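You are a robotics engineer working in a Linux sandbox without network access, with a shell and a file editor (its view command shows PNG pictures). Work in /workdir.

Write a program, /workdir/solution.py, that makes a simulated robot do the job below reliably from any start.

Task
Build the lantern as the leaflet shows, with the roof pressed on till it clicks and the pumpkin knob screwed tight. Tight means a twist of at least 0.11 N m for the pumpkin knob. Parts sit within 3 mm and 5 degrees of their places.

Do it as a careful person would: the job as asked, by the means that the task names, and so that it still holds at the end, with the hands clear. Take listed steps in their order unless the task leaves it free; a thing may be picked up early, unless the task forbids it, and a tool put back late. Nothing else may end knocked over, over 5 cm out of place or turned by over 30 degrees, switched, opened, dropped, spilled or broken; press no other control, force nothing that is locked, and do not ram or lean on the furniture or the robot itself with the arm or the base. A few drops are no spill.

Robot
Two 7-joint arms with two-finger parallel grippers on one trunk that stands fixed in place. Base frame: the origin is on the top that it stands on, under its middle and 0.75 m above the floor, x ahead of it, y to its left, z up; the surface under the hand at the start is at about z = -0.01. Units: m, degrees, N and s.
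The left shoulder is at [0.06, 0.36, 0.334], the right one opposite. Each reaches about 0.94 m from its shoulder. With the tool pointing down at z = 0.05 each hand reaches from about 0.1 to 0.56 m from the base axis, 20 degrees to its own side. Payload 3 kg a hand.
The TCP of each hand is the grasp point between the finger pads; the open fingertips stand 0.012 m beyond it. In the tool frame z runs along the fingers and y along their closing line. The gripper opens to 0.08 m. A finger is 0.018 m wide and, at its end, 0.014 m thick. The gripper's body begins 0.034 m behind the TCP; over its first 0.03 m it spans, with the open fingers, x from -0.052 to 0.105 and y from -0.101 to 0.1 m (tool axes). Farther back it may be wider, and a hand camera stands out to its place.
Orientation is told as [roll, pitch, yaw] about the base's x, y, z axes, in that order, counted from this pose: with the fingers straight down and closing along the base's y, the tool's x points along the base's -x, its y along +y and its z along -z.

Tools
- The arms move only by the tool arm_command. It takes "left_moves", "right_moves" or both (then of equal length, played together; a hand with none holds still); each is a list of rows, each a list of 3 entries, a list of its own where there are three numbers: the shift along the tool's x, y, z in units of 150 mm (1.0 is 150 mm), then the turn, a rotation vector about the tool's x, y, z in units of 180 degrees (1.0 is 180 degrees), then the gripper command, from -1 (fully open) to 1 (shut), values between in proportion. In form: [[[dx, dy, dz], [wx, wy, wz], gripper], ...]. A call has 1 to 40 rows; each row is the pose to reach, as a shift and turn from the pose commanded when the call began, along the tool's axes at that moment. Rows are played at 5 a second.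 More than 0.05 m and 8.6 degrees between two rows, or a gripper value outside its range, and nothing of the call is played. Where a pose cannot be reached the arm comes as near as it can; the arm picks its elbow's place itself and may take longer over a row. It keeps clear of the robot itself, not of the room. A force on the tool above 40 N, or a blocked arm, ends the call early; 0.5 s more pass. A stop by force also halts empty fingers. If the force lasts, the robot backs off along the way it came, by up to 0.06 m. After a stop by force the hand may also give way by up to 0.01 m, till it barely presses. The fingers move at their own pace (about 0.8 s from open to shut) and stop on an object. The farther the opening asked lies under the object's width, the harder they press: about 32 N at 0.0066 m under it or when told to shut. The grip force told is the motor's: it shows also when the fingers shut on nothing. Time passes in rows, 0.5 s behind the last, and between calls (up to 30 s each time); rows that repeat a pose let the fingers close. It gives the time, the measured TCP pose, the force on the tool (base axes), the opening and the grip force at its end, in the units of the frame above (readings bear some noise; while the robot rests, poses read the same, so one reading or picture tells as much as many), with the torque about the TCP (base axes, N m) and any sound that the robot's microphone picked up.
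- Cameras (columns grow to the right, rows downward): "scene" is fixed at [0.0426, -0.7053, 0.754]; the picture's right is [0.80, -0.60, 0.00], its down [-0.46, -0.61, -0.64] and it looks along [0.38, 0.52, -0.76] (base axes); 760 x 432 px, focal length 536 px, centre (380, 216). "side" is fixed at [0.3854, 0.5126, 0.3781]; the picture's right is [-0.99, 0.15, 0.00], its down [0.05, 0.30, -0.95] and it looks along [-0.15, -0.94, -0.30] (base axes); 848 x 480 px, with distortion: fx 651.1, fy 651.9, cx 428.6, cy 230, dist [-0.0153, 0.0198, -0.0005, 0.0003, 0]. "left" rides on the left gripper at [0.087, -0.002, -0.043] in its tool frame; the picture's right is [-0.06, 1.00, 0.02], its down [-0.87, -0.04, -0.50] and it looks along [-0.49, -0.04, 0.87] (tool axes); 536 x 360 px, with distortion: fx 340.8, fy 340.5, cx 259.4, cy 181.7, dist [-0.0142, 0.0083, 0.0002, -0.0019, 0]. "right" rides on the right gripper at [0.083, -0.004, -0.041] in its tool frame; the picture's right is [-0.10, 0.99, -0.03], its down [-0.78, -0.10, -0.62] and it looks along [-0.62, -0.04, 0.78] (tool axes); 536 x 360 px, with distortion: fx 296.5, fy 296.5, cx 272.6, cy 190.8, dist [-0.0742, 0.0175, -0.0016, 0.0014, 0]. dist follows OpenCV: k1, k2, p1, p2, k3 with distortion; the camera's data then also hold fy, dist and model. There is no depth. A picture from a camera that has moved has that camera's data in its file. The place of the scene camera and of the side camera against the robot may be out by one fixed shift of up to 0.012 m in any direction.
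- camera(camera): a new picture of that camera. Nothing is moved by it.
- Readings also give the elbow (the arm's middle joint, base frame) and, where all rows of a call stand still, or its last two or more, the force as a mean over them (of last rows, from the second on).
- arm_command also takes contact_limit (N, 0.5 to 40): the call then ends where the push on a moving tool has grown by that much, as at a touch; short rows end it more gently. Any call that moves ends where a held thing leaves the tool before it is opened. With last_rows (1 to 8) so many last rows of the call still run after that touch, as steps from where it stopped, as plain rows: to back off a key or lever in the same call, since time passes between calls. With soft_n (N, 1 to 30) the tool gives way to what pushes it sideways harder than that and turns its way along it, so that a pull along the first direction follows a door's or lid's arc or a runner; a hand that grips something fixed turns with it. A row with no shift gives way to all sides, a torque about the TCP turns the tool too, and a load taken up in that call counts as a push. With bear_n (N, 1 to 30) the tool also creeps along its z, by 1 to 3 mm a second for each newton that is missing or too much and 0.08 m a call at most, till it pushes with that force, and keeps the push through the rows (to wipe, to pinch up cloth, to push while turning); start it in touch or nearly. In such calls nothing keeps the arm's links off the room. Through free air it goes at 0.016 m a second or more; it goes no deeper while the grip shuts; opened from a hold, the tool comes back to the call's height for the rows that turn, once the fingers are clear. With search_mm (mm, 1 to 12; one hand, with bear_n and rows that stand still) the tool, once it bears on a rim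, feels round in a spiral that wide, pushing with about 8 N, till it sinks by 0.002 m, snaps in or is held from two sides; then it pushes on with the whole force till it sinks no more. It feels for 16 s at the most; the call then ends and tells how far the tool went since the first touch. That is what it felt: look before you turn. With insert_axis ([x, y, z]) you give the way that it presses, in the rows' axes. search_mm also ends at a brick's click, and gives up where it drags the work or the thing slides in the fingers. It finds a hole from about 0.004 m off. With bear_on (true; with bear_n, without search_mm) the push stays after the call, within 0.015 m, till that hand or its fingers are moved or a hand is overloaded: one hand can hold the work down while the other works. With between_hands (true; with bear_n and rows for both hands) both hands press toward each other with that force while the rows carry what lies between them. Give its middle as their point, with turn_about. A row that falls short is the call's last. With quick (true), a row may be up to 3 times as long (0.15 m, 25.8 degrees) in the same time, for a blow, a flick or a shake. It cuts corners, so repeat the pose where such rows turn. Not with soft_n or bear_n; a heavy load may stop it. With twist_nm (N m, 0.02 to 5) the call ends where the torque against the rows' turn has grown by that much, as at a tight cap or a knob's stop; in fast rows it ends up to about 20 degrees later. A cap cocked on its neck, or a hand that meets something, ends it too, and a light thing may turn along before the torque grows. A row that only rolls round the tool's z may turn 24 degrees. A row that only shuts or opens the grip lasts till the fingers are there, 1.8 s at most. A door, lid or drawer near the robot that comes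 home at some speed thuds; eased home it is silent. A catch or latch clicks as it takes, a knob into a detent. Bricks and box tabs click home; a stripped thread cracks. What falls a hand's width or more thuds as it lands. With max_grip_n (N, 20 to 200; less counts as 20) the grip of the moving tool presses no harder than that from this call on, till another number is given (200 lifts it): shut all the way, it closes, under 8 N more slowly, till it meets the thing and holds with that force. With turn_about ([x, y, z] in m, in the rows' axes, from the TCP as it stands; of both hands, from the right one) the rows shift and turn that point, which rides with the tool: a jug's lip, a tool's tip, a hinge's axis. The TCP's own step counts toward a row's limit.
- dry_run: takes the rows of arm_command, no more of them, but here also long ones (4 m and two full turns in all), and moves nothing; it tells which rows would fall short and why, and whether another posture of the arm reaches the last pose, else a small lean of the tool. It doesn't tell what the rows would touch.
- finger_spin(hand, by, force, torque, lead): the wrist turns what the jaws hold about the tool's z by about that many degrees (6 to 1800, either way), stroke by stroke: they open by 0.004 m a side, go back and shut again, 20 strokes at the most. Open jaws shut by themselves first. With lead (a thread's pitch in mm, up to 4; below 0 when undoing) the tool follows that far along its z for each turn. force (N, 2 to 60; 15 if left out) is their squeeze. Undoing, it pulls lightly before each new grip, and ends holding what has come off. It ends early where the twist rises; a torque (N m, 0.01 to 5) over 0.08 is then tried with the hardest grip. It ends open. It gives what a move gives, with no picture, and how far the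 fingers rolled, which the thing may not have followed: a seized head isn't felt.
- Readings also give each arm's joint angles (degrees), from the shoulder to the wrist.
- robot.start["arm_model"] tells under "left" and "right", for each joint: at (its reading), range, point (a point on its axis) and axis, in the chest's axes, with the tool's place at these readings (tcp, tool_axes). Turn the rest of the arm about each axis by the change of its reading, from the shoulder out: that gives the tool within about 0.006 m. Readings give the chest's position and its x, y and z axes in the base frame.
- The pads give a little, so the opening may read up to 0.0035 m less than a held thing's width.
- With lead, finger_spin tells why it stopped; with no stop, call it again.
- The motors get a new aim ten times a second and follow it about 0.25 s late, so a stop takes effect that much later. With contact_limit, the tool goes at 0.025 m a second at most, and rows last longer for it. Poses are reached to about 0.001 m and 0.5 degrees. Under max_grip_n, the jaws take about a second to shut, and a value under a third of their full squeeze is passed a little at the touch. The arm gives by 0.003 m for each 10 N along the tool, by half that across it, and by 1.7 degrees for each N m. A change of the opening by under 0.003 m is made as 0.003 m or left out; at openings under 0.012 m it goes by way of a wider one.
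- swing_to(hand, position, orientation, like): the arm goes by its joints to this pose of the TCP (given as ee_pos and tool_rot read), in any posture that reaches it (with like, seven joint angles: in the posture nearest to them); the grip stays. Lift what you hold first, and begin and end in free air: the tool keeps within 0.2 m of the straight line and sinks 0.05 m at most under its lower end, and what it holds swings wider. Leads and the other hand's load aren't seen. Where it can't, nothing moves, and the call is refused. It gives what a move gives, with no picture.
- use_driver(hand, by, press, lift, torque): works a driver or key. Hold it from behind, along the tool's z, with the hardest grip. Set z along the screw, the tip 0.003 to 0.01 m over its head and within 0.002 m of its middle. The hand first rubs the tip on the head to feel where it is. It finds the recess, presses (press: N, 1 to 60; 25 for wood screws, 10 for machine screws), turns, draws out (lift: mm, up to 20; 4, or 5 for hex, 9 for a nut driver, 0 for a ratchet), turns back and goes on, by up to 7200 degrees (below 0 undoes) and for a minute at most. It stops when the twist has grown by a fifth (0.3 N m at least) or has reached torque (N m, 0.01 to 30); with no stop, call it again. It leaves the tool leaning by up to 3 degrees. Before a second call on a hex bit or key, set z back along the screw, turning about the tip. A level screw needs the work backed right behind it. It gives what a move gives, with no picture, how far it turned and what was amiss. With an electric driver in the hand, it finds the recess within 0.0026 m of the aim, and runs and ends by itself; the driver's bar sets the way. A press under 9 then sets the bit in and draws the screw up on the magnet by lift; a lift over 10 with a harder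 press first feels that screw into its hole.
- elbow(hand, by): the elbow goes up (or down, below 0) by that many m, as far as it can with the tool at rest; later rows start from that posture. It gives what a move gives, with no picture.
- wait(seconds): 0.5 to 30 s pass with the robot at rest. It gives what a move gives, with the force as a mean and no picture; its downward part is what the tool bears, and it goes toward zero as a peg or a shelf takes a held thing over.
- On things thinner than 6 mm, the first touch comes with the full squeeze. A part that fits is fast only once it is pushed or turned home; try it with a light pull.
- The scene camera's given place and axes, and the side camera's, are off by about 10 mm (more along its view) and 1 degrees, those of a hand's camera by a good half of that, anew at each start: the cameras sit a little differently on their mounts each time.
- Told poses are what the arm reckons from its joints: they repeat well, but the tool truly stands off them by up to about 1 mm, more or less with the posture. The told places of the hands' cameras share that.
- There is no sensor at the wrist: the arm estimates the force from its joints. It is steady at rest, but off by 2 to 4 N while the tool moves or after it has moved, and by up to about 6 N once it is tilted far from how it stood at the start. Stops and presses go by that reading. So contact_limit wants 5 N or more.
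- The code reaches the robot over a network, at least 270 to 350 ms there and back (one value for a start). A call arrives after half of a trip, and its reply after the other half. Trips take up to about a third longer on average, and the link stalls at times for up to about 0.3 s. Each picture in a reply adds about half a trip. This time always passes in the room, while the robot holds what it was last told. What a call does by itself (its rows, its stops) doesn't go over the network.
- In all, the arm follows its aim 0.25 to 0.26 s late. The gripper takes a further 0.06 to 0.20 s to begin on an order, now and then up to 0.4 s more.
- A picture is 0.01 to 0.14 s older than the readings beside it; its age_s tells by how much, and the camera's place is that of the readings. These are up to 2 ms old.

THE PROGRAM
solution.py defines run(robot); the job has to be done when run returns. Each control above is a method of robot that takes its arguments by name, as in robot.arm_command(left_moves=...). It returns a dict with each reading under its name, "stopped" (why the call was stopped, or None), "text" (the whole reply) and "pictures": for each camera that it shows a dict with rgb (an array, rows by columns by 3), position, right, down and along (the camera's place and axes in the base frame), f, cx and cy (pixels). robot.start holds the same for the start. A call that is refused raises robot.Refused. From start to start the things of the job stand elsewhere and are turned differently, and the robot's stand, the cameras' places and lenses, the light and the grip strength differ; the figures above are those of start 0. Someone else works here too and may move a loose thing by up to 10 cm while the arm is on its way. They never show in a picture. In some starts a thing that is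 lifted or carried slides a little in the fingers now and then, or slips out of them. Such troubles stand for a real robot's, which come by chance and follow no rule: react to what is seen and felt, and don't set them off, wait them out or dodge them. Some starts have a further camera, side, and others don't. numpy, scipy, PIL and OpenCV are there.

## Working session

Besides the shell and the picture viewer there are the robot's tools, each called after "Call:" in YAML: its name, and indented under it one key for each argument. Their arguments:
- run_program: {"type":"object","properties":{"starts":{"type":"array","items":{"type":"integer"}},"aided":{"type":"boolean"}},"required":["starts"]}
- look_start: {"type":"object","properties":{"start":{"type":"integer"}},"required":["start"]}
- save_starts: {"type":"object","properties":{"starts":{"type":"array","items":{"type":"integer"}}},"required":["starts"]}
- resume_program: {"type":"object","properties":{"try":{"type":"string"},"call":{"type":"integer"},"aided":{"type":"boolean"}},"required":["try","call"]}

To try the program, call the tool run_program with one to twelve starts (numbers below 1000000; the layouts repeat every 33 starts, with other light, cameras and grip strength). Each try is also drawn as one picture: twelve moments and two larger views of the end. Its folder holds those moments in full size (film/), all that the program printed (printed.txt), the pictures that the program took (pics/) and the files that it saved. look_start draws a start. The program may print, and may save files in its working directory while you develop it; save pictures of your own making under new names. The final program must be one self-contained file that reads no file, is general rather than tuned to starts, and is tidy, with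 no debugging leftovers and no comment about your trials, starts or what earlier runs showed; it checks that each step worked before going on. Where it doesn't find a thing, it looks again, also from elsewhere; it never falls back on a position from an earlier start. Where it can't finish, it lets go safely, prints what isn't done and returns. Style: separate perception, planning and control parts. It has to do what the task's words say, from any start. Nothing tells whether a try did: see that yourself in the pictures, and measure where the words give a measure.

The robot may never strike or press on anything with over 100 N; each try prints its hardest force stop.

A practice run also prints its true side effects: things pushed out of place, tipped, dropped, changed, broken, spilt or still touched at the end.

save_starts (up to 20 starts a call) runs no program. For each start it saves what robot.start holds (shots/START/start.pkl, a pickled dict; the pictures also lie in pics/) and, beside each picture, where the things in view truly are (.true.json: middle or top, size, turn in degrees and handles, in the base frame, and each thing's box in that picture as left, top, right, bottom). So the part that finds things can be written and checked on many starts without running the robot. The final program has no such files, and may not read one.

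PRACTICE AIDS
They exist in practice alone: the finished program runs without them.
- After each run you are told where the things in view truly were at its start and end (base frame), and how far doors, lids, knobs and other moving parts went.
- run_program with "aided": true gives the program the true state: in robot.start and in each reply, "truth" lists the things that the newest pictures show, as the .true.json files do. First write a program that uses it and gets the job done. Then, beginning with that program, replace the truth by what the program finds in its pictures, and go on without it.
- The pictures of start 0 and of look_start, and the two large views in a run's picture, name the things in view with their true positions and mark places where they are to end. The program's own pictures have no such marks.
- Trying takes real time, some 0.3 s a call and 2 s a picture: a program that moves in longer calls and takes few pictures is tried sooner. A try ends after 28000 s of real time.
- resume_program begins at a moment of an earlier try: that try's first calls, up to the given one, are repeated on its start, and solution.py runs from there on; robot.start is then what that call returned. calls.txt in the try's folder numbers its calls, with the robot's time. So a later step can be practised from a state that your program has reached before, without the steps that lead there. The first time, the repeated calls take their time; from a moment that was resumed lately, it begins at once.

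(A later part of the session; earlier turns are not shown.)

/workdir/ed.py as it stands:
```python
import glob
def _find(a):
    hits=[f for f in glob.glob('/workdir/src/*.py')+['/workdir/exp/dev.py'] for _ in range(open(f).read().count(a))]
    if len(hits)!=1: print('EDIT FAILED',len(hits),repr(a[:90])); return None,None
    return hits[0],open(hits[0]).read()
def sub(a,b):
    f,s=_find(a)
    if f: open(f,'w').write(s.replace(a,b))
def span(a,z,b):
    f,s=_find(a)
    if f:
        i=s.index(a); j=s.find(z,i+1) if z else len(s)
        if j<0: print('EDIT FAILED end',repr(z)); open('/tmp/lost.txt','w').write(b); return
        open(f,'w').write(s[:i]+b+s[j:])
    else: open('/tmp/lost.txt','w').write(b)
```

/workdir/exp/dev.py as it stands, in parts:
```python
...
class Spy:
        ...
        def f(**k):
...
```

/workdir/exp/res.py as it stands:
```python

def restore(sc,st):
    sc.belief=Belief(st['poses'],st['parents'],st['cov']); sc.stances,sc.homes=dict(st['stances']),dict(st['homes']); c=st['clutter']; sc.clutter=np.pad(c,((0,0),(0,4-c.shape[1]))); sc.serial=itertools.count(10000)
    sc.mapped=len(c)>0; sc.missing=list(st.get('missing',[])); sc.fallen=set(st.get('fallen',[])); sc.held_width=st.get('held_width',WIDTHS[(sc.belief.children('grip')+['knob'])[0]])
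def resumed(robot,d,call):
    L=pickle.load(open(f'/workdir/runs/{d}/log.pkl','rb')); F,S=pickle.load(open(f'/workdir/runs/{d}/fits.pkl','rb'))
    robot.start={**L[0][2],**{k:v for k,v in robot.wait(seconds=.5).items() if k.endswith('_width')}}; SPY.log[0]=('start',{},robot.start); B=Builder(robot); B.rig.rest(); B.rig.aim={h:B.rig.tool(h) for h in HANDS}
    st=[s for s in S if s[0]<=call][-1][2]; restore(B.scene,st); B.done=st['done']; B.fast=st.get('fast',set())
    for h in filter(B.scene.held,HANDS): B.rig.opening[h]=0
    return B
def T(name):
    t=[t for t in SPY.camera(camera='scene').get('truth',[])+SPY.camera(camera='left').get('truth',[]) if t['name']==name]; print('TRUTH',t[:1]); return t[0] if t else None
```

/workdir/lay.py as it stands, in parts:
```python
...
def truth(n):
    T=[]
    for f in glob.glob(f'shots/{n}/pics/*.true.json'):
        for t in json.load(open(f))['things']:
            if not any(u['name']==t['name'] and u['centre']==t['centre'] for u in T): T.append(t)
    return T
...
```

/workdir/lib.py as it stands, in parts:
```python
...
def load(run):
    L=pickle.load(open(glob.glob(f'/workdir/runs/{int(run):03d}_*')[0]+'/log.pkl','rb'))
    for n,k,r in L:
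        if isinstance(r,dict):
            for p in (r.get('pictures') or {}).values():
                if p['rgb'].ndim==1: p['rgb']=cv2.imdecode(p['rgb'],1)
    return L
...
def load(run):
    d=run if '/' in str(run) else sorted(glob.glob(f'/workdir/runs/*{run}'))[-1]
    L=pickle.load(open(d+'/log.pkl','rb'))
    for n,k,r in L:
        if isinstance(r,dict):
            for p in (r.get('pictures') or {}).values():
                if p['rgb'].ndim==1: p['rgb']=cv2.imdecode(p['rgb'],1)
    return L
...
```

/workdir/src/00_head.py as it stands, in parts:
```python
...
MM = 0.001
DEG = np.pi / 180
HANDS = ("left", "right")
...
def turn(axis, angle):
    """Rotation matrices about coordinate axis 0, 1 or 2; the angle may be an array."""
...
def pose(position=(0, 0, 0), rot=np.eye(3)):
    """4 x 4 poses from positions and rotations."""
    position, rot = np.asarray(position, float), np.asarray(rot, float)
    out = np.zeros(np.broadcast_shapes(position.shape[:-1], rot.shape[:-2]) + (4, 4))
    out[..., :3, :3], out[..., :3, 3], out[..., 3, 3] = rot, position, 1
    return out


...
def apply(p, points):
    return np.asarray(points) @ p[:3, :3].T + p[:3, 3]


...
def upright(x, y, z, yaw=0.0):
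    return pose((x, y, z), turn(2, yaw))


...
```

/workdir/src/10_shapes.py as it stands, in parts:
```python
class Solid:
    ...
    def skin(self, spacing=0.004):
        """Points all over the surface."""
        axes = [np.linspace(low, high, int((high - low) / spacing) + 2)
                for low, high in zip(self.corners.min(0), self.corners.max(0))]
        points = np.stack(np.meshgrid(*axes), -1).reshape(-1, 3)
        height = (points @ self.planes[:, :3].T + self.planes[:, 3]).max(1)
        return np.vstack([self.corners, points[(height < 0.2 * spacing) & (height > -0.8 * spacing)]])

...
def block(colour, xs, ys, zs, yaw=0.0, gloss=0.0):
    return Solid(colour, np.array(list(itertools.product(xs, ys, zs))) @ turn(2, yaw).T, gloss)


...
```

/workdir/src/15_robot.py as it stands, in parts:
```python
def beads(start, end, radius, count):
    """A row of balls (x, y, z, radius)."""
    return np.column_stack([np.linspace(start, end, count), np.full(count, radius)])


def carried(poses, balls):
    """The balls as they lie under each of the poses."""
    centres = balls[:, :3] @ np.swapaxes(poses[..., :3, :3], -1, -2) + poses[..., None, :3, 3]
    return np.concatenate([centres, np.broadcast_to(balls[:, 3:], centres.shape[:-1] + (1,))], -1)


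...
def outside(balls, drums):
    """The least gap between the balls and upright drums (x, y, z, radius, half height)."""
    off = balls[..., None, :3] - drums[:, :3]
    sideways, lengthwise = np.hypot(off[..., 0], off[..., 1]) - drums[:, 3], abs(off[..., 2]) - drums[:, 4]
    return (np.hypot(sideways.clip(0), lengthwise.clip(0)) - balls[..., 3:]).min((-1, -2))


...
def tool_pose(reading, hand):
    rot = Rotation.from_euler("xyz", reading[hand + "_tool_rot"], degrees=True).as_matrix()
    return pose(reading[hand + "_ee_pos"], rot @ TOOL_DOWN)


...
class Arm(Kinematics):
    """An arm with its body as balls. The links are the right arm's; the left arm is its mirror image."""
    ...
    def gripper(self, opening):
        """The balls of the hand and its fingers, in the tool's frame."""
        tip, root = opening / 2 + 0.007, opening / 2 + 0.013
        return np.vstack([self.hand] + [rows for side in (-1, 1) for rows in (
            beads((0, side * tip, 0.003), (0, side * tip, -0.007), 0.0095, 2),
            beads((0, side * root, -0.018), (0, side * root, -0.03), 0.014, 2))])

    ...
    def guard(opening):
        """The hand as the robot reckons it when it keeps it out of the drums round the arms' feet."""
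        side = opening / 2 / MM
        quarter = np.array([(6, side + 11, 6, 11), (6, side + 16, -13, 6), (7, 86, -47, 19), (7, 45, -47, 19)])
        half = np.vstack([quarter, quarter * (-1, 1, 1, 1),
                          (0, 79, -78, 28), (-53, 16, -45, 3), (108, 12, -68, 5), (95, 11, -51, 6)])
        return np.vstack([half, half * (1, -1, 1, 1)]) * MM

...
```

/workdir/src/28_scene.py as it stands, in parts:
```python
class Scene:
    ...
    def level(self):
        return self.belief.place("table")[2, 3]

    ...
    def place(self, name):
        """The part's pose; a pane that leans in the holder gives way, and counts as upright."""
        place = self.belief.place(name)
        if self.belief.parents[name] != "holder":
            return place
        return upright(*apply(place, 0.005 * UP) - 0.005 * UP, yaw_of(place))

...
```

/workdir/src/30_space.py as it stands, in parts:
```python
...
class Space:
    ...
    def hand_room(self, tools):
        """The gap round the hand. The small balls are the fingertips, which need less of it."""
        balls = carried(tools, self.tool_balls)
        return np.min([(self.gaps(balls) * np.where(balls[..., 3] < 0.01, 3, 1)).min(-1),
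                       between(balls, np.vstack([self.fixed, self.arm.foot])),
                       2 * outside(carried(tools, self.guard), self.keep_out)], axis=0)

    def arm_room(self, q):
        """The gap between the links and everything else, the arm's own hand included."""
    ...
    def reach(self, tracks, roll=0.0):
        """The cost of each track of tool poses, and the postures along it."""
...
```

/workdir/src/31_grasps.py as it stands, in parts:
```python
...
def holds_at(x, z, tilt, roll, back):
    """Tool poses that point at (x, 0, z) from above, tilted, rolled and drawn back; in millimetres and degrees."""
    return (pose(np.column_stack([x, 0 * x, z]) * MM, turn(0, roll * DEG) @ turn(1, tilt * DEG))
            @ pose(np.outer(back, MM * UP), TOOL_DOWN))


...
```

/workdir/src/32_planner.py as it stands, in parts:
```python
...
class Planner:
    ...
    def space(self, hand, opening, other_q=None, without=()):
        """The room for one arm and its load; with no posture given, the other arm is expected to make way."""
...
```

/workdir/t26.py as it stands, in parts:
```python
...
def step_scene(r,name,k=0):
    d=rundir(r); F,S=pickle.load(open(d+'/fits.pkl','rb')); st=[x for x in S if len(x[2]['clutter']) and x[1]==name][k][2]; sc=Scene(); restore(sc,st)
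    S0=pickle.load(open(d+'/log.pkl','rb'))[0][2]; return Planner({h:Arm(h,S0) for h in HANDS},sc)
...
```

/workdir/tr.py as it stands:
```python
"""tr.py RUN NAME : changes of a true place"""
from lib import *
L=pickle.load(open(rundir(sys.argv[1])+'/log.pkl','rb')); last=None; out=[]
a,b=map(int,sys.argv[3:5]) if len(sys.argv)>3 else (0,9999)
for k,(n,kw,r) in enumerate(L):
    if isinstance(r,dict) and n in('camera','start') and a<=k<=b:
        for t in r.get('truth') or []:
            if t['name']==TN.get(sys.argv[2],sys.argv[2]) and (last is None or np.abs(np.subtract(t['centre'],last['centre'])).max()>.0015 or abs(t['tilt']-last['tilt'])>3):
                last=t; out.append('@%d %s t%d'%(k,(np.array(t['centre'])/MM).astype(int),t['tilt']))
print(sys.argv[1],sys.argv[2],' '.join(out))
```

```bash
cd /workdir && cat src/15_robot.py src/30_space.py; cat t26.py
```

```text
def beads(start, end, radius, count):
    """A row of balls (x, y, z, radius)."""
    return np.column_stack([np.linspace(start, end, count), np.full(count, radius)])


def carried(poses, balls):
    """The balls as they lie under each of the poses."""
    centres = balls[:, :3] @ np.swapaxes(poses[..., :3, :3], -1, -2) + poses[..., None, :3, 3]
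    return np.concatenate([centres, np.broadcast_to(balls[:, 3:], centres.shape[:-1] + (1,))], -1)


def between(first, second):
    """The least gap between two sets of balls."""
    least, a = np.inf, first[..., :3]
    for some in np.array_split(second, second.shape[-2] // 16 + 1, axis=-2):
        b = np.swapaxes(some[..., :3], -1, -2)
        squares = (a * a).sum(-1)[..., None] + (b * b).sum(-2)[..., None, :] - 2 * a @ b
        least = np.minimum(least, (np.sqrt(abs(squares)) - first[..., 3:] - some[..., None, :, 3]).min((-1, -2)))
    return least


def outside(balls, drums):
    """The least gap between the balls and upright drums (x, y, z, radius, half height)."""
    off = balls[..., None, :3] - drums[:, :3]
    sideways, lengthwise = np.hypot(off[..., 0], off[..., 1]) - drums[:, 3], abs(off[..., 2]) - drums[:, 4]
    return (np.hypot(sideways.clip(0), lengthwise.clip(0)) - balls[..., 3:]).min((-1, -2))


def ball_depth(balls, eye, directions):
    """How far the rays run from the eye before they meet a ball (inf: never)."""
    centres = balls[:, :3] - eye
    along = directions @ centres.T
    inside = balls[:, 3] ** 2 - (centres ** 2).sum(1) + along ** 2
    entry = along - np.sqrt(inside.clip(0))
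    return np.where((inside > 0) & (entry > 0.01), entry, np.inf).min(-1)


def tool_pose(reading, hand):
    rot = Rotation.from_euler("xyz", reading[hand + "_tool_rot"], degrees=True).as_matrix()
    return pose(reading[hand + "_ee_pos"], rot @ TOOL_DOWN)


def camera_pose(picture):
    axes = np.stack([picture["right"], picture["down"], picture["along"]], axis=1)
    return pose(picture["position"], Rotation.from_matrix(axes).as_matrix())


POLE = np.vstack([beads((0, 0, 0.12), (-0.25, 0, 0.9), 0.033, 22),
                  beads((-0.24, -0.04, 0.97), (-0.24, 0.04, 0.97), 0.16, 2)])
POLE_FOOT = Shape(turned(BLACK, [(0.06, 0), (0.047, 0.08)]), block(BLACK, (-0.11, 0.068), (-0.04, 0.04), (0.1, 0.124)))
TRUNK = np.vstack([POLE, beads((0, 0, 0.015), (0, 0, 0.075), 0.06, 3),
                   beads((0.04, 0, 0.11), (-0.08, 0, 0.11), 0.042, 4)])


class Arm(Kinematics):
    """An arm with its body as balls. The links are the right arm's; the left arm is its mirror image."""

    LINKS = [np.vstack(rows) for rows in (
        [beads((0, -0.075, 0), (0, -0.02, 0), 0.06, 2)],
        [beads((0, 0, 0.02), (0, -0.012, 0.077), 0.065, 2), beads((0, -0.07, 0.03), (0, -0.18, 0), 0.062, 3)],
        [beads((0, 0, -0.1), (0.04, 0.03, -0.04), 0.06, 2), beads((0.08, 0.02, 0), (0.078, 0.058, 0), 0.06, 2)],
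        [beads((0, 0, 0.02), (0, 0, 0.06), 0.056, 2), beads((-0.05, 0.04, 0.025), (-0.082, 0.1, 0), 0.06, 2)],
        [beads((0, 0, -0.22), (0, 0.035, -0.18), 0.056, 2), beads((0, 0.075, -0.14), (0, 0.09, -0.05), 0.04, 3),
         beads((0, 0.04, 0), (0, 0.08, 0), 0.053, 2)],
        [beads((0, 0, 0.008), (0.045, 0, 0), 0.053, 2), beads((0.088, 0.035, 0), (0.088, -0.015, 0), 0.05, 2)])]
    LINK_BALLS = sum(map(len, LINKS))
    FOOT = np.vstack([beads((0, 0, -0.22), (0, 0, -0.04), 0.062, 6), beads((0, 0, -0.3), (0, 0, -0.26), 0.072, 2),
                      beads((-0.09, 0, -0.3), (-0.04, 0, -0.3), 0.082, 2)])
    KEEP_OUT = np.array([(0.0055, 0.0063, -0.237, 0.0905, 0.06), (-0.069, 0.002, -0.258, 0.091, 0.037)])
    HAND = np.vstack([beads((-0.008, -0.09, -0.046), (-0.008, 0.09, -0.046), 0.013, 13),
                      beads((0.008, -0.09, -0.046), (0.008, 0.09, -0.046), 0.013, 13),
                      beads((0, -0.078, -0.078), (0, 0.078, -0.078), 0.031, 7),
                      beads((0, 0, -0.105), (0, 0, -0.14), 0.047, 2),
                      beads((0, 0.045, -0.127), (0, 0.068, -0.125), 0.027, 2),
                      beads((-0.042, -0.012, -0.054), (-0.042, 0.012, -0.054), 0.0125, 2),
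                      beads((-0.038, 0, -0.068), (-0.038, 0, -0.074), 0.02, 2)])
    ROUGH_HAND = np.vstack([beads((0, -0.06, -0.07), (0, 0.06, -0.07), 0.052, 3),
                            beads((0, -0.03, -0.01), (0, 0.03, -0.01), 0.028, 2),
                            beads((0.05, 0, -0.07), (0.095, 0, -0.055), 0.028, 2),
                            beads((0, 0, -0.13), (0, 0.04, -0.125), 0.05, 2)])

    def __init__(self, hand, start):
        super().__init__(hand, start)
        self.outward = np.sign(self.shoulder[1])
        self.body = [balls * np.where(np.arange(4) == 1 + k % 2, -self.outward, 1) for k, balls in enumerate(self.LINKS)]
        self.bracket = inverse(tool_pose(start, hand)) @ camera_pose(start["pictures"][hand])
        camera = apply(self.bracket, (0, 0, -0.015))
        self.hand = np.vstack([self.HAND, beads((0.04, 0, -0.08), camera, 0.012, 4), beads(camera, camera, 0.023, 1)])
        self.foot = carried(pose(self.shoulder), self.FOOT)
        self.keep_out = self.KEEP_OUT * (1, -self.outward, 1, 1, 1) + np.pad(self.shoulder, (0, 2))
        self.plate = block(BLACK, (-0.16, 0.095), (-0.095, 0.095), (-MM, 0)).skin(0.008) + self.shoulder * (1, 1, 0)

    def gripper(self, opening):
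        """The balls of the hand and its fingers, in the tool's frame."""
        tip, root = opening / 2 + 0.007, opening / 2 + 0.013
        return np.vstack([self.hand] + [rows for side in (-1, 1) for rows in (
            beads((0, side * tip, 0.003), (0, side * tip, -0.007), 0.0095, 2),
            beads((0, side * root, -0.018), (0, side * root, -0.03), 0.014, 2))])

    @staticmethod
    def guard(opening):
        """The hand as the robot reckons it when it keeps it out of the drums round the arms' feet."""
        side = opening / 2 / MM
        quarter = np.array([(6, side + 11, 6, 11), (6, side + 16, -13, 6), (7, 86, -47, 19), (7, 45, -47, 19)])
        half = np.vstack([quarter, quarter * (-1, 1, 1, 1),
                          (0, 79, -78, 28), (-53, 16, -45, 3), (108, 12, -68, 5), (95, 11, -51, 6)])
        return np.vstack([half, half * (1, -1, 1, 1)]) * MM

    def balls(self, q, hand=ROUGH_HAND):
        """The balls of the moving links from the shoulder out, then those given for the hand."""
        frames = self.frames(q)
        return np.concatenate([carried(frames[..., i, :, :], balls) for i, balls in enumerate(self.body)]
                              + [carried(frames[..., 7, :, :], hand)], axis=-2)


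# ======================================================================================
# PLANNING
# ======================================================================================

def crowding(room, least, plenty):
    """A cost that is 0 with plenty of room, 1 with the least, and infinite below that."""
    return np.where(room < least, np.inf, ramp(room, plenty, least) ** 2)


def best_of_each(index, cost, count):
    """Positions of the cheapest finite entries for each value of the index."""
    order = np.lexsort((cost, index))
    rank = np.arange(len(order)) - np.searchsorted(index[order], index[order])
    return order[(rank < count) & np.isfinite(cost[order])]


def joint_steps(start, end, step=3 * DEG):
    return np.linspace(start, end, int(abs(end - start).max() / step) + 2)


class Space:
    """Where one arm can go with its load, among points on the things and fixed balls of the robot."""

    PLENTY = 0.04

    def __init__(self, arm, opening, load, points, level, fixed, keep_out):
        self.arm, self.level, self.fixed, self.keep_out = arm, level, fixed, keep_out
        self.tool_balls, self.guard = np.vstack([arm.gripper(opening), *load]), arm.guard(opening)
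        self.tree = cKDTree(points, balanced_tree=False)
        self.top = points[:, 2].max(initial=level)

    def gaps(self, balls):
        """The gap between each ball and the table with the things on it. The fingertips may graze the table."""
        gaps = np.minimum(balls[..., 2] - balls[..., 3] - self.level + 0.002 * (balls[..., 3] < 0.01), self.PLENTY)
        low = balls[..., 2] - balls[..., 3] < self.top + self.PLENTY
        for chosen in (low & (balls[..., 3] < 0.025), low & (balls[..., 3] >= 0.025)):
            if chosen.any():
                near = balls[chosen]
                distance = self.tree.query(near[:, :3], eps=0.02,
                                           distance_upper_bound=near[:, 3].max() + self.PLENTY)[0]
                gaps[chosen] = np.minimum(gaps[chosen], distance - near[:, 3])
        return gaps

    def hand_room(self, tools):
        """The gap round the hand. The small balls are the fingertips, which need less of it."""
        balls = carried(tools, self.tool_balls)
        return np.min([(self.gaps(balls) * np.where(balls[..., 3] < 0.01, 3, 1)).min(-1),
                       between(balls, np.vstack([self.fixed, self.arm.foot])),
                       2 * outside(carried(tools, self.guard), self.keep_out)], axis=0)

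    def arm_room(self, q):
        """The gap between the links and everything else, the arm's own hand included."""
        balls = self.arm.balls(q)
        links = balls[..., :Arm.LINK_BALLS, :]
        shoulder, forearm, wrist = links[..., :7, :], links[..., 15:, :], balls[..., 20:, :]
        return np.min([self.gaps(links[..., 7:, :]).min(-1), between(links, self.fixed),
                       between(forearm, self.arm.foot), outside(forearm, self.keep_out),
                       between(wrist, shoulder),
                       (np.minimum(balls[..., :2] - FENCE[0], FENCE[1] - balls[..., :2])
                        - balls[..., 3:]).min((-1, -2))], axis=0)

    def awkwardness(self, q, roll=0.0):
        """The cost of a posture by itself; the last joint is to have that much roll to spare."""
        margins = np.minimum(q - self.arm.low, self.arm.high - q)
        margins[..., 6] -= roll
        return (crowding(margins, 1.5 * DEG, 20 * DEG).sum(-1) + crowding(-q[..., 3], 33 * DEG, 60 * DEG)
                + 0.25 * (q[..., 2] ** 2 + q[..., 4] ** 2) + 0.2 * ramp(margins[..., 6], 90 * DEG, 0))

    def reach(self, tracks, roll=0.0):
        """The cost of each track of tool poses, and the postures along it."""
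        room = self.hand_room(tracks[:, -1])
        room[room > 0] = self.hand_room(tracks[room > 0]).min(1)
        crowded = 2 * crowding(room, 0.002, 0.025)
        live = np.flatnonzero(np.isfinite(crowded))
        index, q = self.arm.solve(tracks[live, -1])
        eased = best_of_each(index, abs(q[:, 4]), 1)
        q = np.vstack([q, self.arm.untwisted(q[eased], tracks[live[index[eased]], -1])])
        index, cost = live[np.append(index, index[eased])], self.awkwardness(q, roll)
        costs, best = np.full(len(tracks), np.inf), np.zeros(tracks.shape[:2] + (7,))
        plain, rest = best_of_each(index, cost, 14), best_of_each(index, cost, 200)
        for tried in (plain, np.setdiff1d(rest, plain)[::2]):
            tried = tried[np.isinf(costs[index[tried]])]
            found, costs[found], best[found] = self._trace(tracks, index[tried], q[tried], roll)
        return costs + crowded, best

    def _trace(self, tracks, index, q, roll):
        """Follows the tracks back from postures at their ends: the index, cost and postures of the best for each."""
        postures, cost = np.repeat(q[:, None], tracks.shape[1], axis=1), np.zeros(len(q))
        for k in reversed(range(tracks.shape[1])):
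            q, reached = self.arm.follow(postures[:, k], tracks[index, k])
            here = self.awkwardness(q, roll) + crowding(self.arm_room(q), 0.012, self.PLENTY)
            postures[:, :k + 1], cost = q[:, None], np.maximum(cost, np.where(reached, here, np.inf))
            kept = best_of_each(index, cost, 6 if k else 1)
            index, cost, postures = index[kept], cost[kept], postures[kept]
        return index, cost, postures

    def swing_room(self, q):
        return np.minimum(self.arm_room(q), self.hand_room(self.arm.tool(q)))

    def route(self, start, goal, rng, avoided=()):
        """Postures to swing through, past the avoided ones and ending with the goal; None where no way is found."""
        ends = np.array([start, goal])
        end_rooms = self.swing_room(ends) - 0.002

        def clear(q):
            away = np.linalg.norm(q[:, None] - ends, axis=2)
            wide = [np.linalg.norm(q - bad, axis=1) > 0.5 * np.linalg.norm(bad - ends, axis=1).min() for bad in avoided]
            return np.all([self.swing_room(q) >= np.minimum((end_rooms + 0.03 * away).min(1), 0.025), *wide], axis=0)

        def joined(a, b):
            q = joint_steps(a, b)
            return bool(clear(q[len(q) // 8::len(q) // 4 + 1]).all() and clear(q).all())

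        def grow(tree, stop):
            for path in tree[:1] + sorted(tree[1:], key=lambda path: np.linalg.norm(path[-1] - stop))[:3]:
                if joined(path[-1], stop):
                    tree.append(path + [stop])
                    return tree[-1]
            return None

        def shortened(path):
            onward = next((k for k in range(len(path) - 1, 1, -1) if joined(path[0], path[k])), 1)
            return path[onward:onward + 1] + (shortened(path[onward:]) if len(path) > onward + 1 else [])

        if joined(start, goal):
            return [goal]
        low, high = self.arm.low + 10 * DEG, self.arm.high - 10 * DEG
        high[3] = -45 * DEG
        trees = [[start]], [[goal]]  # the paths that have been found from either end
        for scatter in (10, 15, 20, 25, 30, 40, 50, 60, 10, 15, 20, 30, 40, 50):
            first, second = (rng.choice([path[-1] for path in tree], 60) for tree in trees)
            stops = first + rng.beta(0.6, 0.6, (60, 1)) * (second - first) + rng.normal(0, scatter * DEG, (60, 7))
            stops = stops.clip(low, high)
            for stop in sorted(stops[clear(stops)], key=lambda q: np.linalg.norm(q - ends, axis=1).sum()):
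                outbound, inbound = (grow(tree, stop) for tree in trees)
                if outbound and inbound:
                    return shortened(outbound + inbound[-2::-1])
        return None


def survey_poses(arm, phase):
    """Tool poses on a zigzag round the arm's foot, from the middle outward, looking down; each phase has its own."""
    bearings = arm.outward * (np.linspace(-75, 93, 13) + 5 * (phase // 2 % 3)) * DEG
    radial = turn(2, bearings)[:, :, 0]
    outer = ((np.arange(len(bearings)) + phase) % 2)[:, None]
    foot = arm.shoulder * (1, 1, 0)
    eyes, targets = foot + (0.26 + 0.07 * outer) * radial + 0.48 * UP, foot + (0.29 + 0.24 * outer) * radial
    over_table = (targets[:, 1] > TABLE[0, 1]) & (targets[:, 1] < TABLE[1, 1])
    return looking(eyes, targets, radial)[over_table] @ inverse(arm.bracket)


"""t26.py RUN:NAME : dense look at the feasible grasps"""
from t5lib import *
def step_scene(r,name,k=0):
    d=rundir(r); F,S=pickle.load(open(d+'/fits.pkl','rb')); st=[x for x in S if len(x[2]['clutter']) and x[1]==name][k][2]; sc=Scene(); restore(sc,st)
    S0=pickle.load(open(d+'/log.pkl','rb'))[0][2]; return Planner({h:Arm(h,S0) for h in HANDS},sc)
if __name__=='__main__':
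  r,name=sys.argv[1].split(':'); pl=step_scene(r,name); sc=pl.scene; rng=np.random.default_rng(0); src=sc.place(name); N=60000
  x,tilt,roll,back,spin=rng.uniform(-5,5,N),rng.uniform(-75,75,N),rng.uniform(-10,10,N)*(name=='knob'),rng.uniform(2,8,N),rng.uniform(0,2*np.pi,N)
  z=np.full(N,13.) if name=='knob' else rng.uniform(15,50,N)
  holds=pose(rot=turn(2,spin))@holds_at(x,z,tilt,roll,back)
  for c in (1,0):
    sc.caution=c; t=time.time(); m=pl.retrieve(name); sp=pl.space('right',opening_for(WIDTHS[name]),without=[name]); t1=time.time()-t
    g=np.concatenate([outside(carried(h,sp.guard),sp.keep_out) for h in np.array_split(src@holds,20)]); ok=np.flatnonzero(g>.001); hr=sp.hand_room(src@holds[ok]); ok2=ok[hr>.002]; hr=hr[hr>.002]
    cost,P=pl._picks('right',sp,name,src,holds[ok2[:1500]]) if len(ok2) else (np.zeros(0),0)
    print(r,name,'lv %.0f'%(sc.level()/MM),'caution',c,'now',m and desc(m),'%.0fs'%t1,'guard',len(ok),'hand',len(ok2),'reach',np.isfinite(cost).sum())
    for k in np.argsort(cost)[:min(2,np.isfinite(cost).sum())]: i=ok2[k]; print('   cost %.1f x %.0f z %.0f tilt %.0f roll %.0f back %.0f room %.1f guard %.1f'%(cost[k],x[i],z[i],tilt[i],roll[i],back[i],hr[k]/MM,g[i]/MM),(P[k,-1]/DEG).round())
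```

```bash
cd /workdir && cat > t29.py <<'EOF'
"""heights of the hand's corners at low tilted poses"""
from t5lib import *
import re,glob
rows=[]
for d in sorted(glob.glob('runs/04[01]_*')+glob.glob('runs/03[67]_*')):
    try: L=pickle.load(open(d+'/log.pkl','rb'))
    except Exception: continue
    lv=[t['foot_top_z'][0] for c,k,r in L if isinstance(r,dict) for t in (r.get('truth') or []) if t['name']=='lantern frame'][:1]
    F,S=pickle.load(open(d+'/fits.pkl','rb')); lv=S[-1][2]['poses']['table'][2,3]
    arms={h:Arm(h,L[0][2]) for h in HANDS}
    for n,(c,k,r) in enumerate(L):
        if c!='arm_command' or not isinstance(r,dict) or 'contact_limit' not in k: continue
        h='left' if 'left_moves' in k else 'right'; T=tool_pose(r,h)
        if T[2,3]-lv>.03 or T[2,2]<-.85: continue
        w=r[h+'_gripper_width']; b=carried(T,arms[h].gripper(w)); z=b[:,2]-b[:,3]-lv; nh=len(arms[h].hand)
        g=carried(T,Arm.guard(w)); gz=(g[:,2]-g[:,3]-lv).reshape(2,-1).min(0)
        rows.append((z[:nh].min()/MM,'%s #%d %s tcp %.1f up %s body %.1f(%d) finger %.1f | guard tip %.1f side %.1f corner %.1f  w %.0f xy %s'%(d[5:],n,'STOP' if r['stopped'] else '    ',(T[2,3]-lv)/MM,T[2,:3].round(2),z[:nh].min()/MM,z[:nh].argmin(),z[nh:].min()/MM,gz[[0,4]].min()/MM,gz[[2,6]].min()/MM,gz[9]/MM,w/MM,(T[:2,3]/MM).round())))
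for _,s in sorted(rows)[:42]: print(s)
EOF
python3 t29.py
```

```text
041_start49 #811      tcp 20.6 up [ 0.83  0.01 -0.56] body 3.6(37) finger 9.3 | guard tip 1.1 side 21.6 corner -1.1  w 43 xy [ 175. -463.]
041_start86 #499 STOP tcp 19.1 up [ 0.78  0.14 -0.61] body 4.8(37) finger 3.8 | guard tip -4.8 side 11.1 corner -0.3  w 43 xy [  74. -480.]
041_start86 #598 STOP tcp 18.9 up [ 0.78  0.14 -0.61] body 4.8(37) finger 3.6 | guard tip -5.0 side 11.1 corner -0.3  w 43 xy [  72. -484.]
041_start119 #499 STOP tcp 18.8 up [ 0.78  0.14 -0.61] body 4.9(37) finger 3.6 | guard tip -4.9 side 11.3 corner -0.2  w 43 xy [  74. -479.]
041_start119 #576 STOP tcp 18.9 up [ 0.78  0.14 -0.61] body 5.0(37) finger 3.7 | guard tip -4.9 side 11.3 corner -0.1  w 43 xy [  72. -484.]
036_start4 #418      tcp 18.1 up [ 0.79 -0.   -0.62] body 5.9(38) finger 6.7 | guard tip -1.4 side 22.5 corner 1.1  w 43 xy [ 122. -463.]
036_start4 #429      tcp 18.3 up [ 0.79  0.   -0.62] body 6.0(37) finger 7.0 | guard tip -1.1 side 22.7 corner 1.2  w 30 xy [ 146. -113.]
040_start6 #118 STOP tcp 19.5 up [ 0.79 -0.   -0.61] body 6.9(38) finger 8.1 | guard tip 0.0 side 23.6 corner 2.2  w 29 xy [203. -90.]
040_start6 #110      tcp 25.7 up [-0.46  0.26 -0.85] body 8.4(45) finger 6.1 | guard tip -1.8 side 20.6 corner 81.1  w 43 xy [259. -96.]
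041_start86 #633      tcp 18.3 up [ 0.74  0.14 -0.66] body 8.7(37) finger 3.6 | guard tip -4.8 side 12.7 corner 3.6  w 30 xy [132. -20.]
036_start4 #428      tcp 21.0 up [ 0.79 -0.   -0.62] body 8.9(38) finger 9.6 | guard tip 1.5 side 25.4 corner 4.2  w 30 xy [ 146. -113.]
041_start115 #728 STOP tcp 19.5 up [ 0.75 -0.13 -0.65] body 9.2(38) finger 4.3 | guard tip -4.1 side 14.7 corner 4.1  w 43 xy [ 185. -461.]
041_start115 #1143 STOP tcp 19.8 up [ 0.75 -0.14 -0.65] body 9.3(38) finger 4.4 | guard tip -4.1 side 14.2 corner 4.2  w 43 xy [ 184. -460.]
040_start6 #117      tcp 21.5 up [ 0.79 -0.   -0.62] body 9.4(38) finger 10.1 | guard tip 2.0 side 26.0 corner 4.7  w 29 xy [203. -90.]
041_start115 #1024 STOP tcp 19.4 up [ 0.74 -0.13 -0.66] body 9.6(38) finger 4.3 | guard tip -4.2 side 15.0 corner 4.5  w 43 xy [ 185. -460.]
041_start86 #522 STOP tcp 19.0 up [ 0.74  0.14 -0.66] body 9.6(37) finger 3.5 | guard tip -5.0 side 13.9 corner 4.5  w 43 xy [  74. -484.]
041_start119 #525 STOP tcp 19.1 up [ 0.74  0.14 -0.66] body 9.8(37) finger 3.8 | guard tip -4.7 side 14.4 corner 4.7  w 43 xy [  77. -484.]
041_start115 #817 STOP tcp 19.6 up [ 0.74 -0.13 -0.66] body 9.8(38) finger 4.4 | guard tip -4.0 side 15.1 corner 4.7  w 43 xy [ 184. -460.]
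041_start86 #621      tcp 19.1 up [ 0.74  0.13 -0.66] body 9.8(37) finger 3.7 | guard tip -4.7 side 14.5 corner 4.7  w 43 xy [  78. -484.]
041_start86 #472 STOP tcp 19.2 up [ 0.74  0.14 -0.66] body 9.9(37) finger 3.8 | guard tip -4.7 side 14.4 corner 4.8  w 43 xy [  76. -479.]
041_start86 #545 STOP tcp 19.1 up [ 0.73  0.14 -0.66] body 9.9(37) finger 3.6 | guard tip -4.8 side 14.3 corner 4.8  w 43 xy [  77. -481.]
041_start119 #549 STOP tcp 19.3 up [ 0.74  0.14 -0.66] body 10.0(37) finger 3.9 | guard tip -4.6 side 14.3 corner 4.9  w 43 xy [  74. -483.]
041_start115 #1232 STOP tcp 19.4 up [ 0.74 -0.12 -0.66] body 10.1(38) finger 4.4 | guard tip -4.0 side 15.8 corner 5.0  w 43 xy [ 184. -461.]
041_start53 #581 STOP tcp 19.5 up [ 0.74  0.14 -0.66] body 10.1(37) finger 4.0 | guard tip -4.5 side 14.3 corner 5.0  w 43 xy [  76. -481.]
041_start115 #846 STOP tcp 20.0 up [ 0.74 -0.14 -0.66] body 10.2(38) finger 4.6 | guard tip -3.9 side 14.7 corner 5.1  w 43 xy [ 184. -460.]
041_start53 #619      tcp 19.9 up [ 0.74  0.14 -0.66] body 10.2(37) finger 5.4 | guard tip -3.1 side 14.5 corner 5.1  w 30 xy [132. -21.]
041_start115 #877 STOP tcp 19.7 up [ 0.74 -0.14 -0.66] body 10.2(38) finger 4.3 | guard tip -4.1 side 14.8 corner 5.1  w 43 xy [ 184. -461.]
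041_start115 #964 STOP tcp 20.0 up [ 0.74 -0.14 -0.66] body 10.3(38) finger 4.5 | guard tip -3.9 side 14.7 corner 5.2  w 43 xy [ 185. -460.]
041_start115 #1202 STOP tcp 19.8 up [ 0.74 -0.14 -0.66] body 10.3(38) finger 4.5 | guard tip -4.0 side 15.0 corner 5.2  w 43 xy [ 185. -460.]
041_start115 #788 STOP tcp 19.0 up [ 0.73 -0.12 -0.67] body 10.3(38) finger 4.2 | guard tip -4.2 side 16.3 corner 5.3  w 43 xy [ 184. -461.]
041_start119 #475 STOP tcp 19.6 up [ 0.73  0.14 -0.66] body 10.4(37) finger 4.1 | guard tip -4.4 side 14.4 corner 5.3  w 43 xy [  76. -480.]
041_start115 #1173 STOP tcp 20.0 up [ 0.74 -0.14 -0.66] body 10.5(38) finger 4.5 | guard tip -3.9 side 14.8 corner 5.4  w 43 xy [ 184. -460.]
041_start115 #756 STOP tcp 20.3 up [ 0.74 -0.15 -0.66] body 10.6(38) finger 4.6 | guard tip -3.9 side 14.4 corner 5.4  w 43 xy [ 186. -460.]
041_start115 #907 STOP tcp 19.9 up [ 0.73 -0.14 -0.66] body 10.6(38) finger 4.3 | guard tip -4.2 side 14.6 corner 5.5  w 43 xy [ 185. -460.]
041_start115 #935 STOP tcp 19.8 up [ 0.73 -0.14 -0.66] body 10.6(38) finger 4.4 | guard tip -4.1 side 14.9 corner 5.5  w 43 xy [ 185. -459.]
041_start53 #606      tcp 19.7 up [ 0.73  0.14 -0.67] body 10.7(37) finger 4.3 | guard tip -4.1 side 15.0 corner 5.6  w 43 xy [  74. -483.]
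041_start115 #1261 STOP tcp 20.3 up [ 0.74 -0.15 -0.66] body 10.7(38) finger 4.5 | guard tip -4.0 side 14.2 corner 5.6  w 43 xy [ 185. -460.]
040_start6 #76 STOP tcp 22.2 up [ 0.78  0.   -0.63] body 10.9(37) finger 10.8 | guard tip 2.7 side 27.1 corner 6.2  w 29 xy [275. -92.]
041_start115 #1083 STOP tcp 20.1 up [ 0.73 -0.14 -0.67] body 11.1(38) finger 4.6 | guard tip -3.9 side 15.1 corner 6.0  w 43 xy [ 184. -460.]
041_start115 #1113 STOP tcp 20.7 up [ 0.73 -0.16 -0.66] body 11.2(38) finger 4.6 | guard tip -3.9 side 13.8 corner 6.1  w 43 xy [ 185. -459.]
041_start115 #699 STOP tcp 20.2 up [ 0.73 -0.14 -0.67] body 11.3(38) finger 4.6 | guard tip -3.8 side 15.1 corner 6.2  w 43 xy [ 185. -460.]
041_start115 #640 STOP tcp 19.7 up [ 0.73 -0.13 -0.67] body 11.3(38) finger 4.5 | guard tip -3.9 side 16.1 corner 6.3  w 43 xy [ 185. -461.]
```

```bash
cd /workdir && ./seg 41_49 598 750 'camera|wait|update|find|STEP|None|neither|dry_run|swing_to|left' | sed 's/ g 0.*{/ {/; s/ g 0.[0-9]* 0.[0-9]$//' | cut -c1-170 | head -64; python3 tr.py 41_49 knob 598 830 | cut -c1-600
```

```text
seated roof [[0.21 -0.3 -0.46] [0.15 -0.15 -0.29] [0.25 -0.19 -0.23] [0.1 -0.26 -0.52]]
PLAN shove [('right' 'knob' 7.4 0 [-6.0 -3.0 47.0] [-0.7 -0.3 -0.6] [-67 14 36 -172 -57 124 -123])]
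#599 go R [0.1362 -0.1845 0.1096] [76.2 41.9 -111.2] q [115 15 2 165 -52 80 -46] F [-3.8 -4.7 0.4] 0.57 g 0.0 28.3
#603 go R [0.1366 -0.1849 0.1185] [76.2 41.9 -111.2] q [115 12 2 166 -51 81 -48] F [-4.3 -4.2 0.4] 0.44 g 0.0 27.9
#613 go R [0.1787 -0.4607 0.0805] [42.4 -31.9 139.2] q [ -64 2 48 171 -33 59 -136] F [0.0 0.7 -2.8] -0.06 {'stopped': "stopped in row 7 (right hand): the arm was blocked 
#614 go R [0.2227 -0.4449 0.118] [42.4 -31.9 139.2] q [ -58 -6 51 166 -18 66 -145] F [-1.3 0.1 -3.1] -0.12 g 0.0 28.1
Setback: the right hand did not get hold of the knob
#627 go R [0.1486 -0.564 0.158] [-5.9 46.0 -85.7] q [-66 -6 -5 157 5 76 10] F [-1.9 -1.5 -0.7] -0.51 g 0.0 28.1
PLAN shove [('right' 'knob' 15.4 0 [-6.0 1.0 47.0] [-0.7 0.2 -0.6] [-66 14 35 -172 -57 124 -123])]
#632 go R [0.2224 -0.4691 0.0876] [-42.1 39.3 -47.2] q [-15 8 -2 159 -22 66 33] F [-0.3 0.0 -4.0] -0.04 g 0.0 27.7
#639 go R [0.1551 -0.4687 0.0614] [42.2 -31.8 139.3] q [ -54 7 31 172 -43 55 -131] F [-0.3 0.6 -3.0] 0.15 g 0.0 28.1
#642 go R [0.1346 -0.4775 0.0422] [42.2 -31.8 139.3] q [ -55 12 26 172 -54 53 -125] F [1.6 1.7 -3.5] 0.17 g 0.0 27.6
#643 go R [0.1347 -0.4775 0.0422] [42.2 -31.8 139.3] q [ -55 12 26 172 -54 53 -125] F [1.6 1.7 -3.5] 0.16 g 0.0 27.7
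#644 go R [0.1346 -0.4775 0.0411] [42.2 -31.8 139.3] q [ -55 13 26 172 -54 53 -125] F [1.5 0.6 -3.1] 0.16 g 0.0 28.1
#645 go R [0.1345 -0.4774 0.0404] [42.2 -31.8 139.3] q [ -55 13 25 172 -54 53 -125] F [0.9 0.9 -3.2] 0.13 g 0.0 28.0
#646 go R [0.1343 -0.4773 0.04] [42.2 -31.8 139.3] q [ -55 13 25 172 -55 53 -124] F [0.5 1.4 0.3] 0.14 g 0.0 27.9
#647 go R [0.1899 -0.4542 0.0387] [42.2 -31.8 139.3] q [ -50 17 31 165 -44 57 -125] F [-1.8 1.2 -3.8] -0.07 g 0.0 28.2
#648 go R [0.1899 -0.4543 0.0387] [42.2 -31.8 139.3] q [ -50 17 31 165 -44 57 -125] F [-1.9 1.2 -3.8] -0.05 g 0.0 28.7
#649 go R [0.2232 -0.4419 0.0825] [42.2 -31.8 139.4] q [ -49 6 39 164 -29 63 -135] F [-2.1 0.7 -2.4] 0.0 g 0.0 27.6
PLAN shove [('right' 'knob' 5.5 0 [-4.0 -7.0 46.0] [-0.1 -0.6 -0.8] [78 67 -65 -172 74 106 9])]
#732 go R [0.032 -0.7706 0.4231] [-2.0 8.8 -96.9] q [-91 -21 -2 126 -2 84 4] F [-0.3 0.2 -0.3] 0.03 g 0.0 28.4
#743 go R [0.1604 -0.4737 0.0652] [-35.4 8.0 -90.8] q [ 80 62 -74 172 64 72 13] F [-0.2 -0.8 -1.7] 0.03 g 0.0 27.9
#746 go R [0.1449 -0.4713 0.0435] [-35.1 7.3 -90.6] q [ 77 61 -66 172 71 68 12] F [-1.7 1.3 0.2] 0.03 {'stopped': "stopped in row 7 (right hand): the force on the tool ch
#747 go R [0.1787 -0.4787 0.0926] [-35.1 7.4 -90.6] q [ 82 63 -82 170 57 75 15] F [-1.2 0.8 -2.7] -0.04 g 0.0 28.4
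Setback: the right hand did not get hold of the knob
41_49 knob @598 [ 139 -473    9] t0 @655 [ 150 -473    9] t0 @788 [ 170 -465   10] t70 @820 [ 359 -131   53] t4 @827 [ 360 -129    9] t0
```

```bash
cd /workdir && cat > /tmp/e.py <<'EOF'
from ed import *
sub('''            beads((0, side * tip, 0.003), (0, side * tip, -0.007), 0.0095, 2),
''','''            beads((0, side * tip, 0.003), (0, side * tip, -0.007), 0.0095, 2),
            beads((-0.0115, side * (tip + 0.007), 0.012), (0.0115, side * (tip + 0.007), 0.012), 0, 2),
''')
sub('beads((-0.042, -0.012, -0.054), (-0.042, 0.012, -0.054), 0.0125, 2)','beads((-0.043, -0.012, -0.053), (-0.043, 0.012, -0.053), 0.0125, 2)')
EOF
PYTHONPATH=. python3 /tmp/e.py; ./mk exp/dev.py; cat t27.py; python3 - <<'EOF'
from t5lib import *
for t in truth(16):
    if t['centre'][1]<-.45: print(t['name'],t['centre'],t['size'],t['yaw'],t.get('tilt'),t.get('foot_top_z'))
EOF
python3 t27.py 41_115:knob; ls runs/041_start115/film | head -20
```

```text
from t26 import *
ims=[]
for a in sys.argv[1:]:
    r,name=a.split(':'); pl=step_scene(r,name); sc=pl.scene; c=sc.place(name)[:3,3]; im=np.full((600,600,3),255,np.uint8); px=lambda p:(int(300-(p[1]-c[1]+.08)*1300),int(300-(p[0]-c[0]-.03)*1300))
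    P=np.vstack([sc.clutter]+[np.pad(apply(sc.place(p),SHAPES[p].skin),((0,0),(0,1))) for p in sc.belief.parts()])
    for p in P[np.lexsort((P[:,2],-P[:,3]))]:
        col=cv2.applyColorMap(np.uint8([[np.clip(p[2]/.2*255,0,255)]]),cv2.COLORMAP_JET)[0,0].astype(float); col=col+(255-col)*.7*p[3]; cv2.circle(im,px(p),2,col.tolist(),-1)
    cv2.circle(im,px((.0655,-.3537)),int(.0905*1300),(0,0,0)); cv2.putText(im,a,(5,20),0,.6,(0,0,0)); ims.append(im)
    L=load(rundir(r)); best=None
    for n,k,rr in L[:70]:
        if n=='camera':
            p=list(rr['pictures'].values())[0]; l=apply(inverse(camera_pose(p)),c+(0.02,-.06,0)); s=np.hypot(*l[:2])/l[2]
            if l[2]>0 and (best is None or s<best[0]): best=s,p
    ims.append(cv2.resize(best[1]['rgb'][:,88:448,::-1],(600,600)))
mont(ims[::2]+ims[1::2],'v/a.png',len(ims)//2,480)
pumpkin knob [0.139, -0.474, 0.008] [0.031, 0.031, 0.029] 54.0 0 [-0.006, 0.023]
skeleton arm [0.192, -0.564, 0.089] [0.056, 0.015, 0.08] -96.0 3 [0.048, 0.131]
skeleton arm [0.148, -0.56, 0.089] [0.056, 0.015, 0.08] -96.0 3 [0.048, 0.131]
limb holder [0.147, -0.564, 0.029] [0.09, 0.125, 0.07] -96.0 0 [-0.006, 0.064]
skeleton leaflet [0.319, -0.76, 0.126] [0.42, 0.193, 0.265] -104.0 0 [-0.006, 0.259]
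skeleton leg [0.073, -0.532, 0.038] [0.016, 0.084, 0.079] -96.0 3 [-0.003, 0.08]
skeleton leg [0.068, -0.579, 0.038] [0.016, 0.084, 0.079] -96.0 3 [-0.003, 0.08]
00_0s.png
01_43s.png
02_149s.png
03_235s.png
04_467s.png
05_721s.png
06_999s.png
07_1248s.png
08_1725s.png
09_2140s.png
10_2836s.png
11_3014s.png
```

View /workdir/v/a.png

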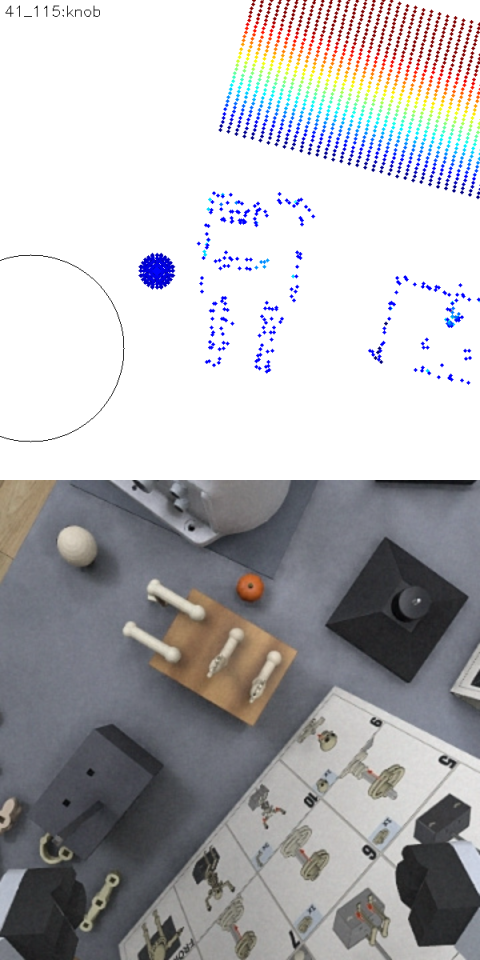

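```bash
cd /workdir && cat > t30.py <<'EOF'
"""t30.py RUN:mode : dense knob grasps, also off-centre"""
from t26 import *
r,mode=sys.argv[1].split(':'); name='knob'; pl=step_scene(r,name); sc=pl.scene; rng=np.random.default_rng(0); src=sc.place(name); N=300000; sc.caution=0; lv=sc.level()
def true_clutter(n):
    P=[]
    for t in truth(n%33):
        if t['name'] in TN.values() or 'leaflet' in t['name']: continue
        s=np.array(t['size'])/2; X=upright(*t['centre'][:2],lv,t['yaw']*DEG); P.append(apply(X,block(0,(-s[0],s[0]),(-s[1],s[1]),(0,t['foot_top_z'][1]+.006)).skin(.005)))
    return np.pad(np.vstack(P),((0,0),(0,1)))
if 't' in mode: sc.clutter=true_clutter(int(r.split('_')[1]))
if 'c' in mode: sc.caution=.3
y=rng.uniform(-22,22,N)*('o' in mode); x,tilt,roll,back,spin=rng.uniform(-5,5,N),rng.uniform(-60,60,N),rng.uniform(-25,25,N),rng.uniform(2,11,N),rng.uniform(0,2*np.pi,N)
holds=pose(rot=turn(2,spin))@holds_at(x*0,np.full(N,13.),tilt,roll,back)@pose(np.column_stack([x,y,0*x])*MM)
for hand in HANDS:
  for op in ((.038,) if 'o' not in mode else (.05,.064,.08)):
    sp=pl.space(hand,op,without=[name]); idx=np.flatnonzero(abs(y)*MM<op/2-.017); T=src@holds[idx]
    low=np.concatenate([carried(h,sp.tool_balls[sp.tool_balls[:,3]==0])[...,2].min(-1) for h in np.array_split(T,20)])-lv; idx=idx[low>-.0013]
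    g=np.concatenate([outside(carried(h,sp.guard),sp.keep_out) for h in np.array_split(src@holds[idx],40)]); idx=idx[g>.001]
    hr=np.concatenate([sp.hand_room(h) for h in np.array_split(src@holds[idx],10)]); n0=len(idx); idx=idx[hr>.002][:1500]; hr=hr[hr>.002]
    cost,P=sp.reach((src@holds[idx])[:,None]) if len(idx) else (np.zeros(0),0)
    print(r,mode,hand,op,'guard',n0,'hand',len(hr),'reach',np.isfinite(cost).sum())
    for k in np.argsort(cost)[:min(3,np.isfinite(cost).sum())]: i=idx[k]; print('   cost %.1f x %.0f y %.0f tilt %.0f roll %.0f back %.0f room %.1f arm %.1f'%(cost[k],x[i],y[i],tilt[i],roll[i],back[i],hr[k]/MM,sp.arm_room(P[k,-1])/MM),(P[k,-1]/DEG).round(),(src@holds[i])[:3,2].round(2))
EOF
N=20 ./par t30.py 41_115:t 41_115:to 41_115:m 41_115:mo
```

```text
41_115 t left 0.038 guard 16253 hand 0 reach 0
41_115 t right 0.038 guard 16253 hand 0 reach 0
41_115 to left 0.05 guard 4993 hand 0 reach 0
41_115 to left 0.064 guard 8169 hand 0 reach 0
41_115 to left 0.08 guard 10422 hand 0 reach 0
41_115 to right 0.05 guard 4993 hand 0 reach 0
41_115 to right 0.064 guard 8169 hand 0 reach 0
41_115 to right 0.08 guard 10422 hand 0 reach 0
41_115 m left 0.038 guard 16253 hand 0 reach 0
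41_115 m right 0.038 guard 16253 hand 0 reach 0
41_115 mo left 0.05 guard 4993 hand 0 reach 0
41_115 mo left 0.064 guard 8169 hand 0 reach 0
41_115 mo left 0.08 guard 10422 hand 0 reach 0
41_115 mo right 0.05 guard 4993 hand 0 reach 0
41_115 mo right 0.064 guard 8169 hand 0 reach 0
41_115 mo right 0.08 guard 10422 hand 0 reach 0
```

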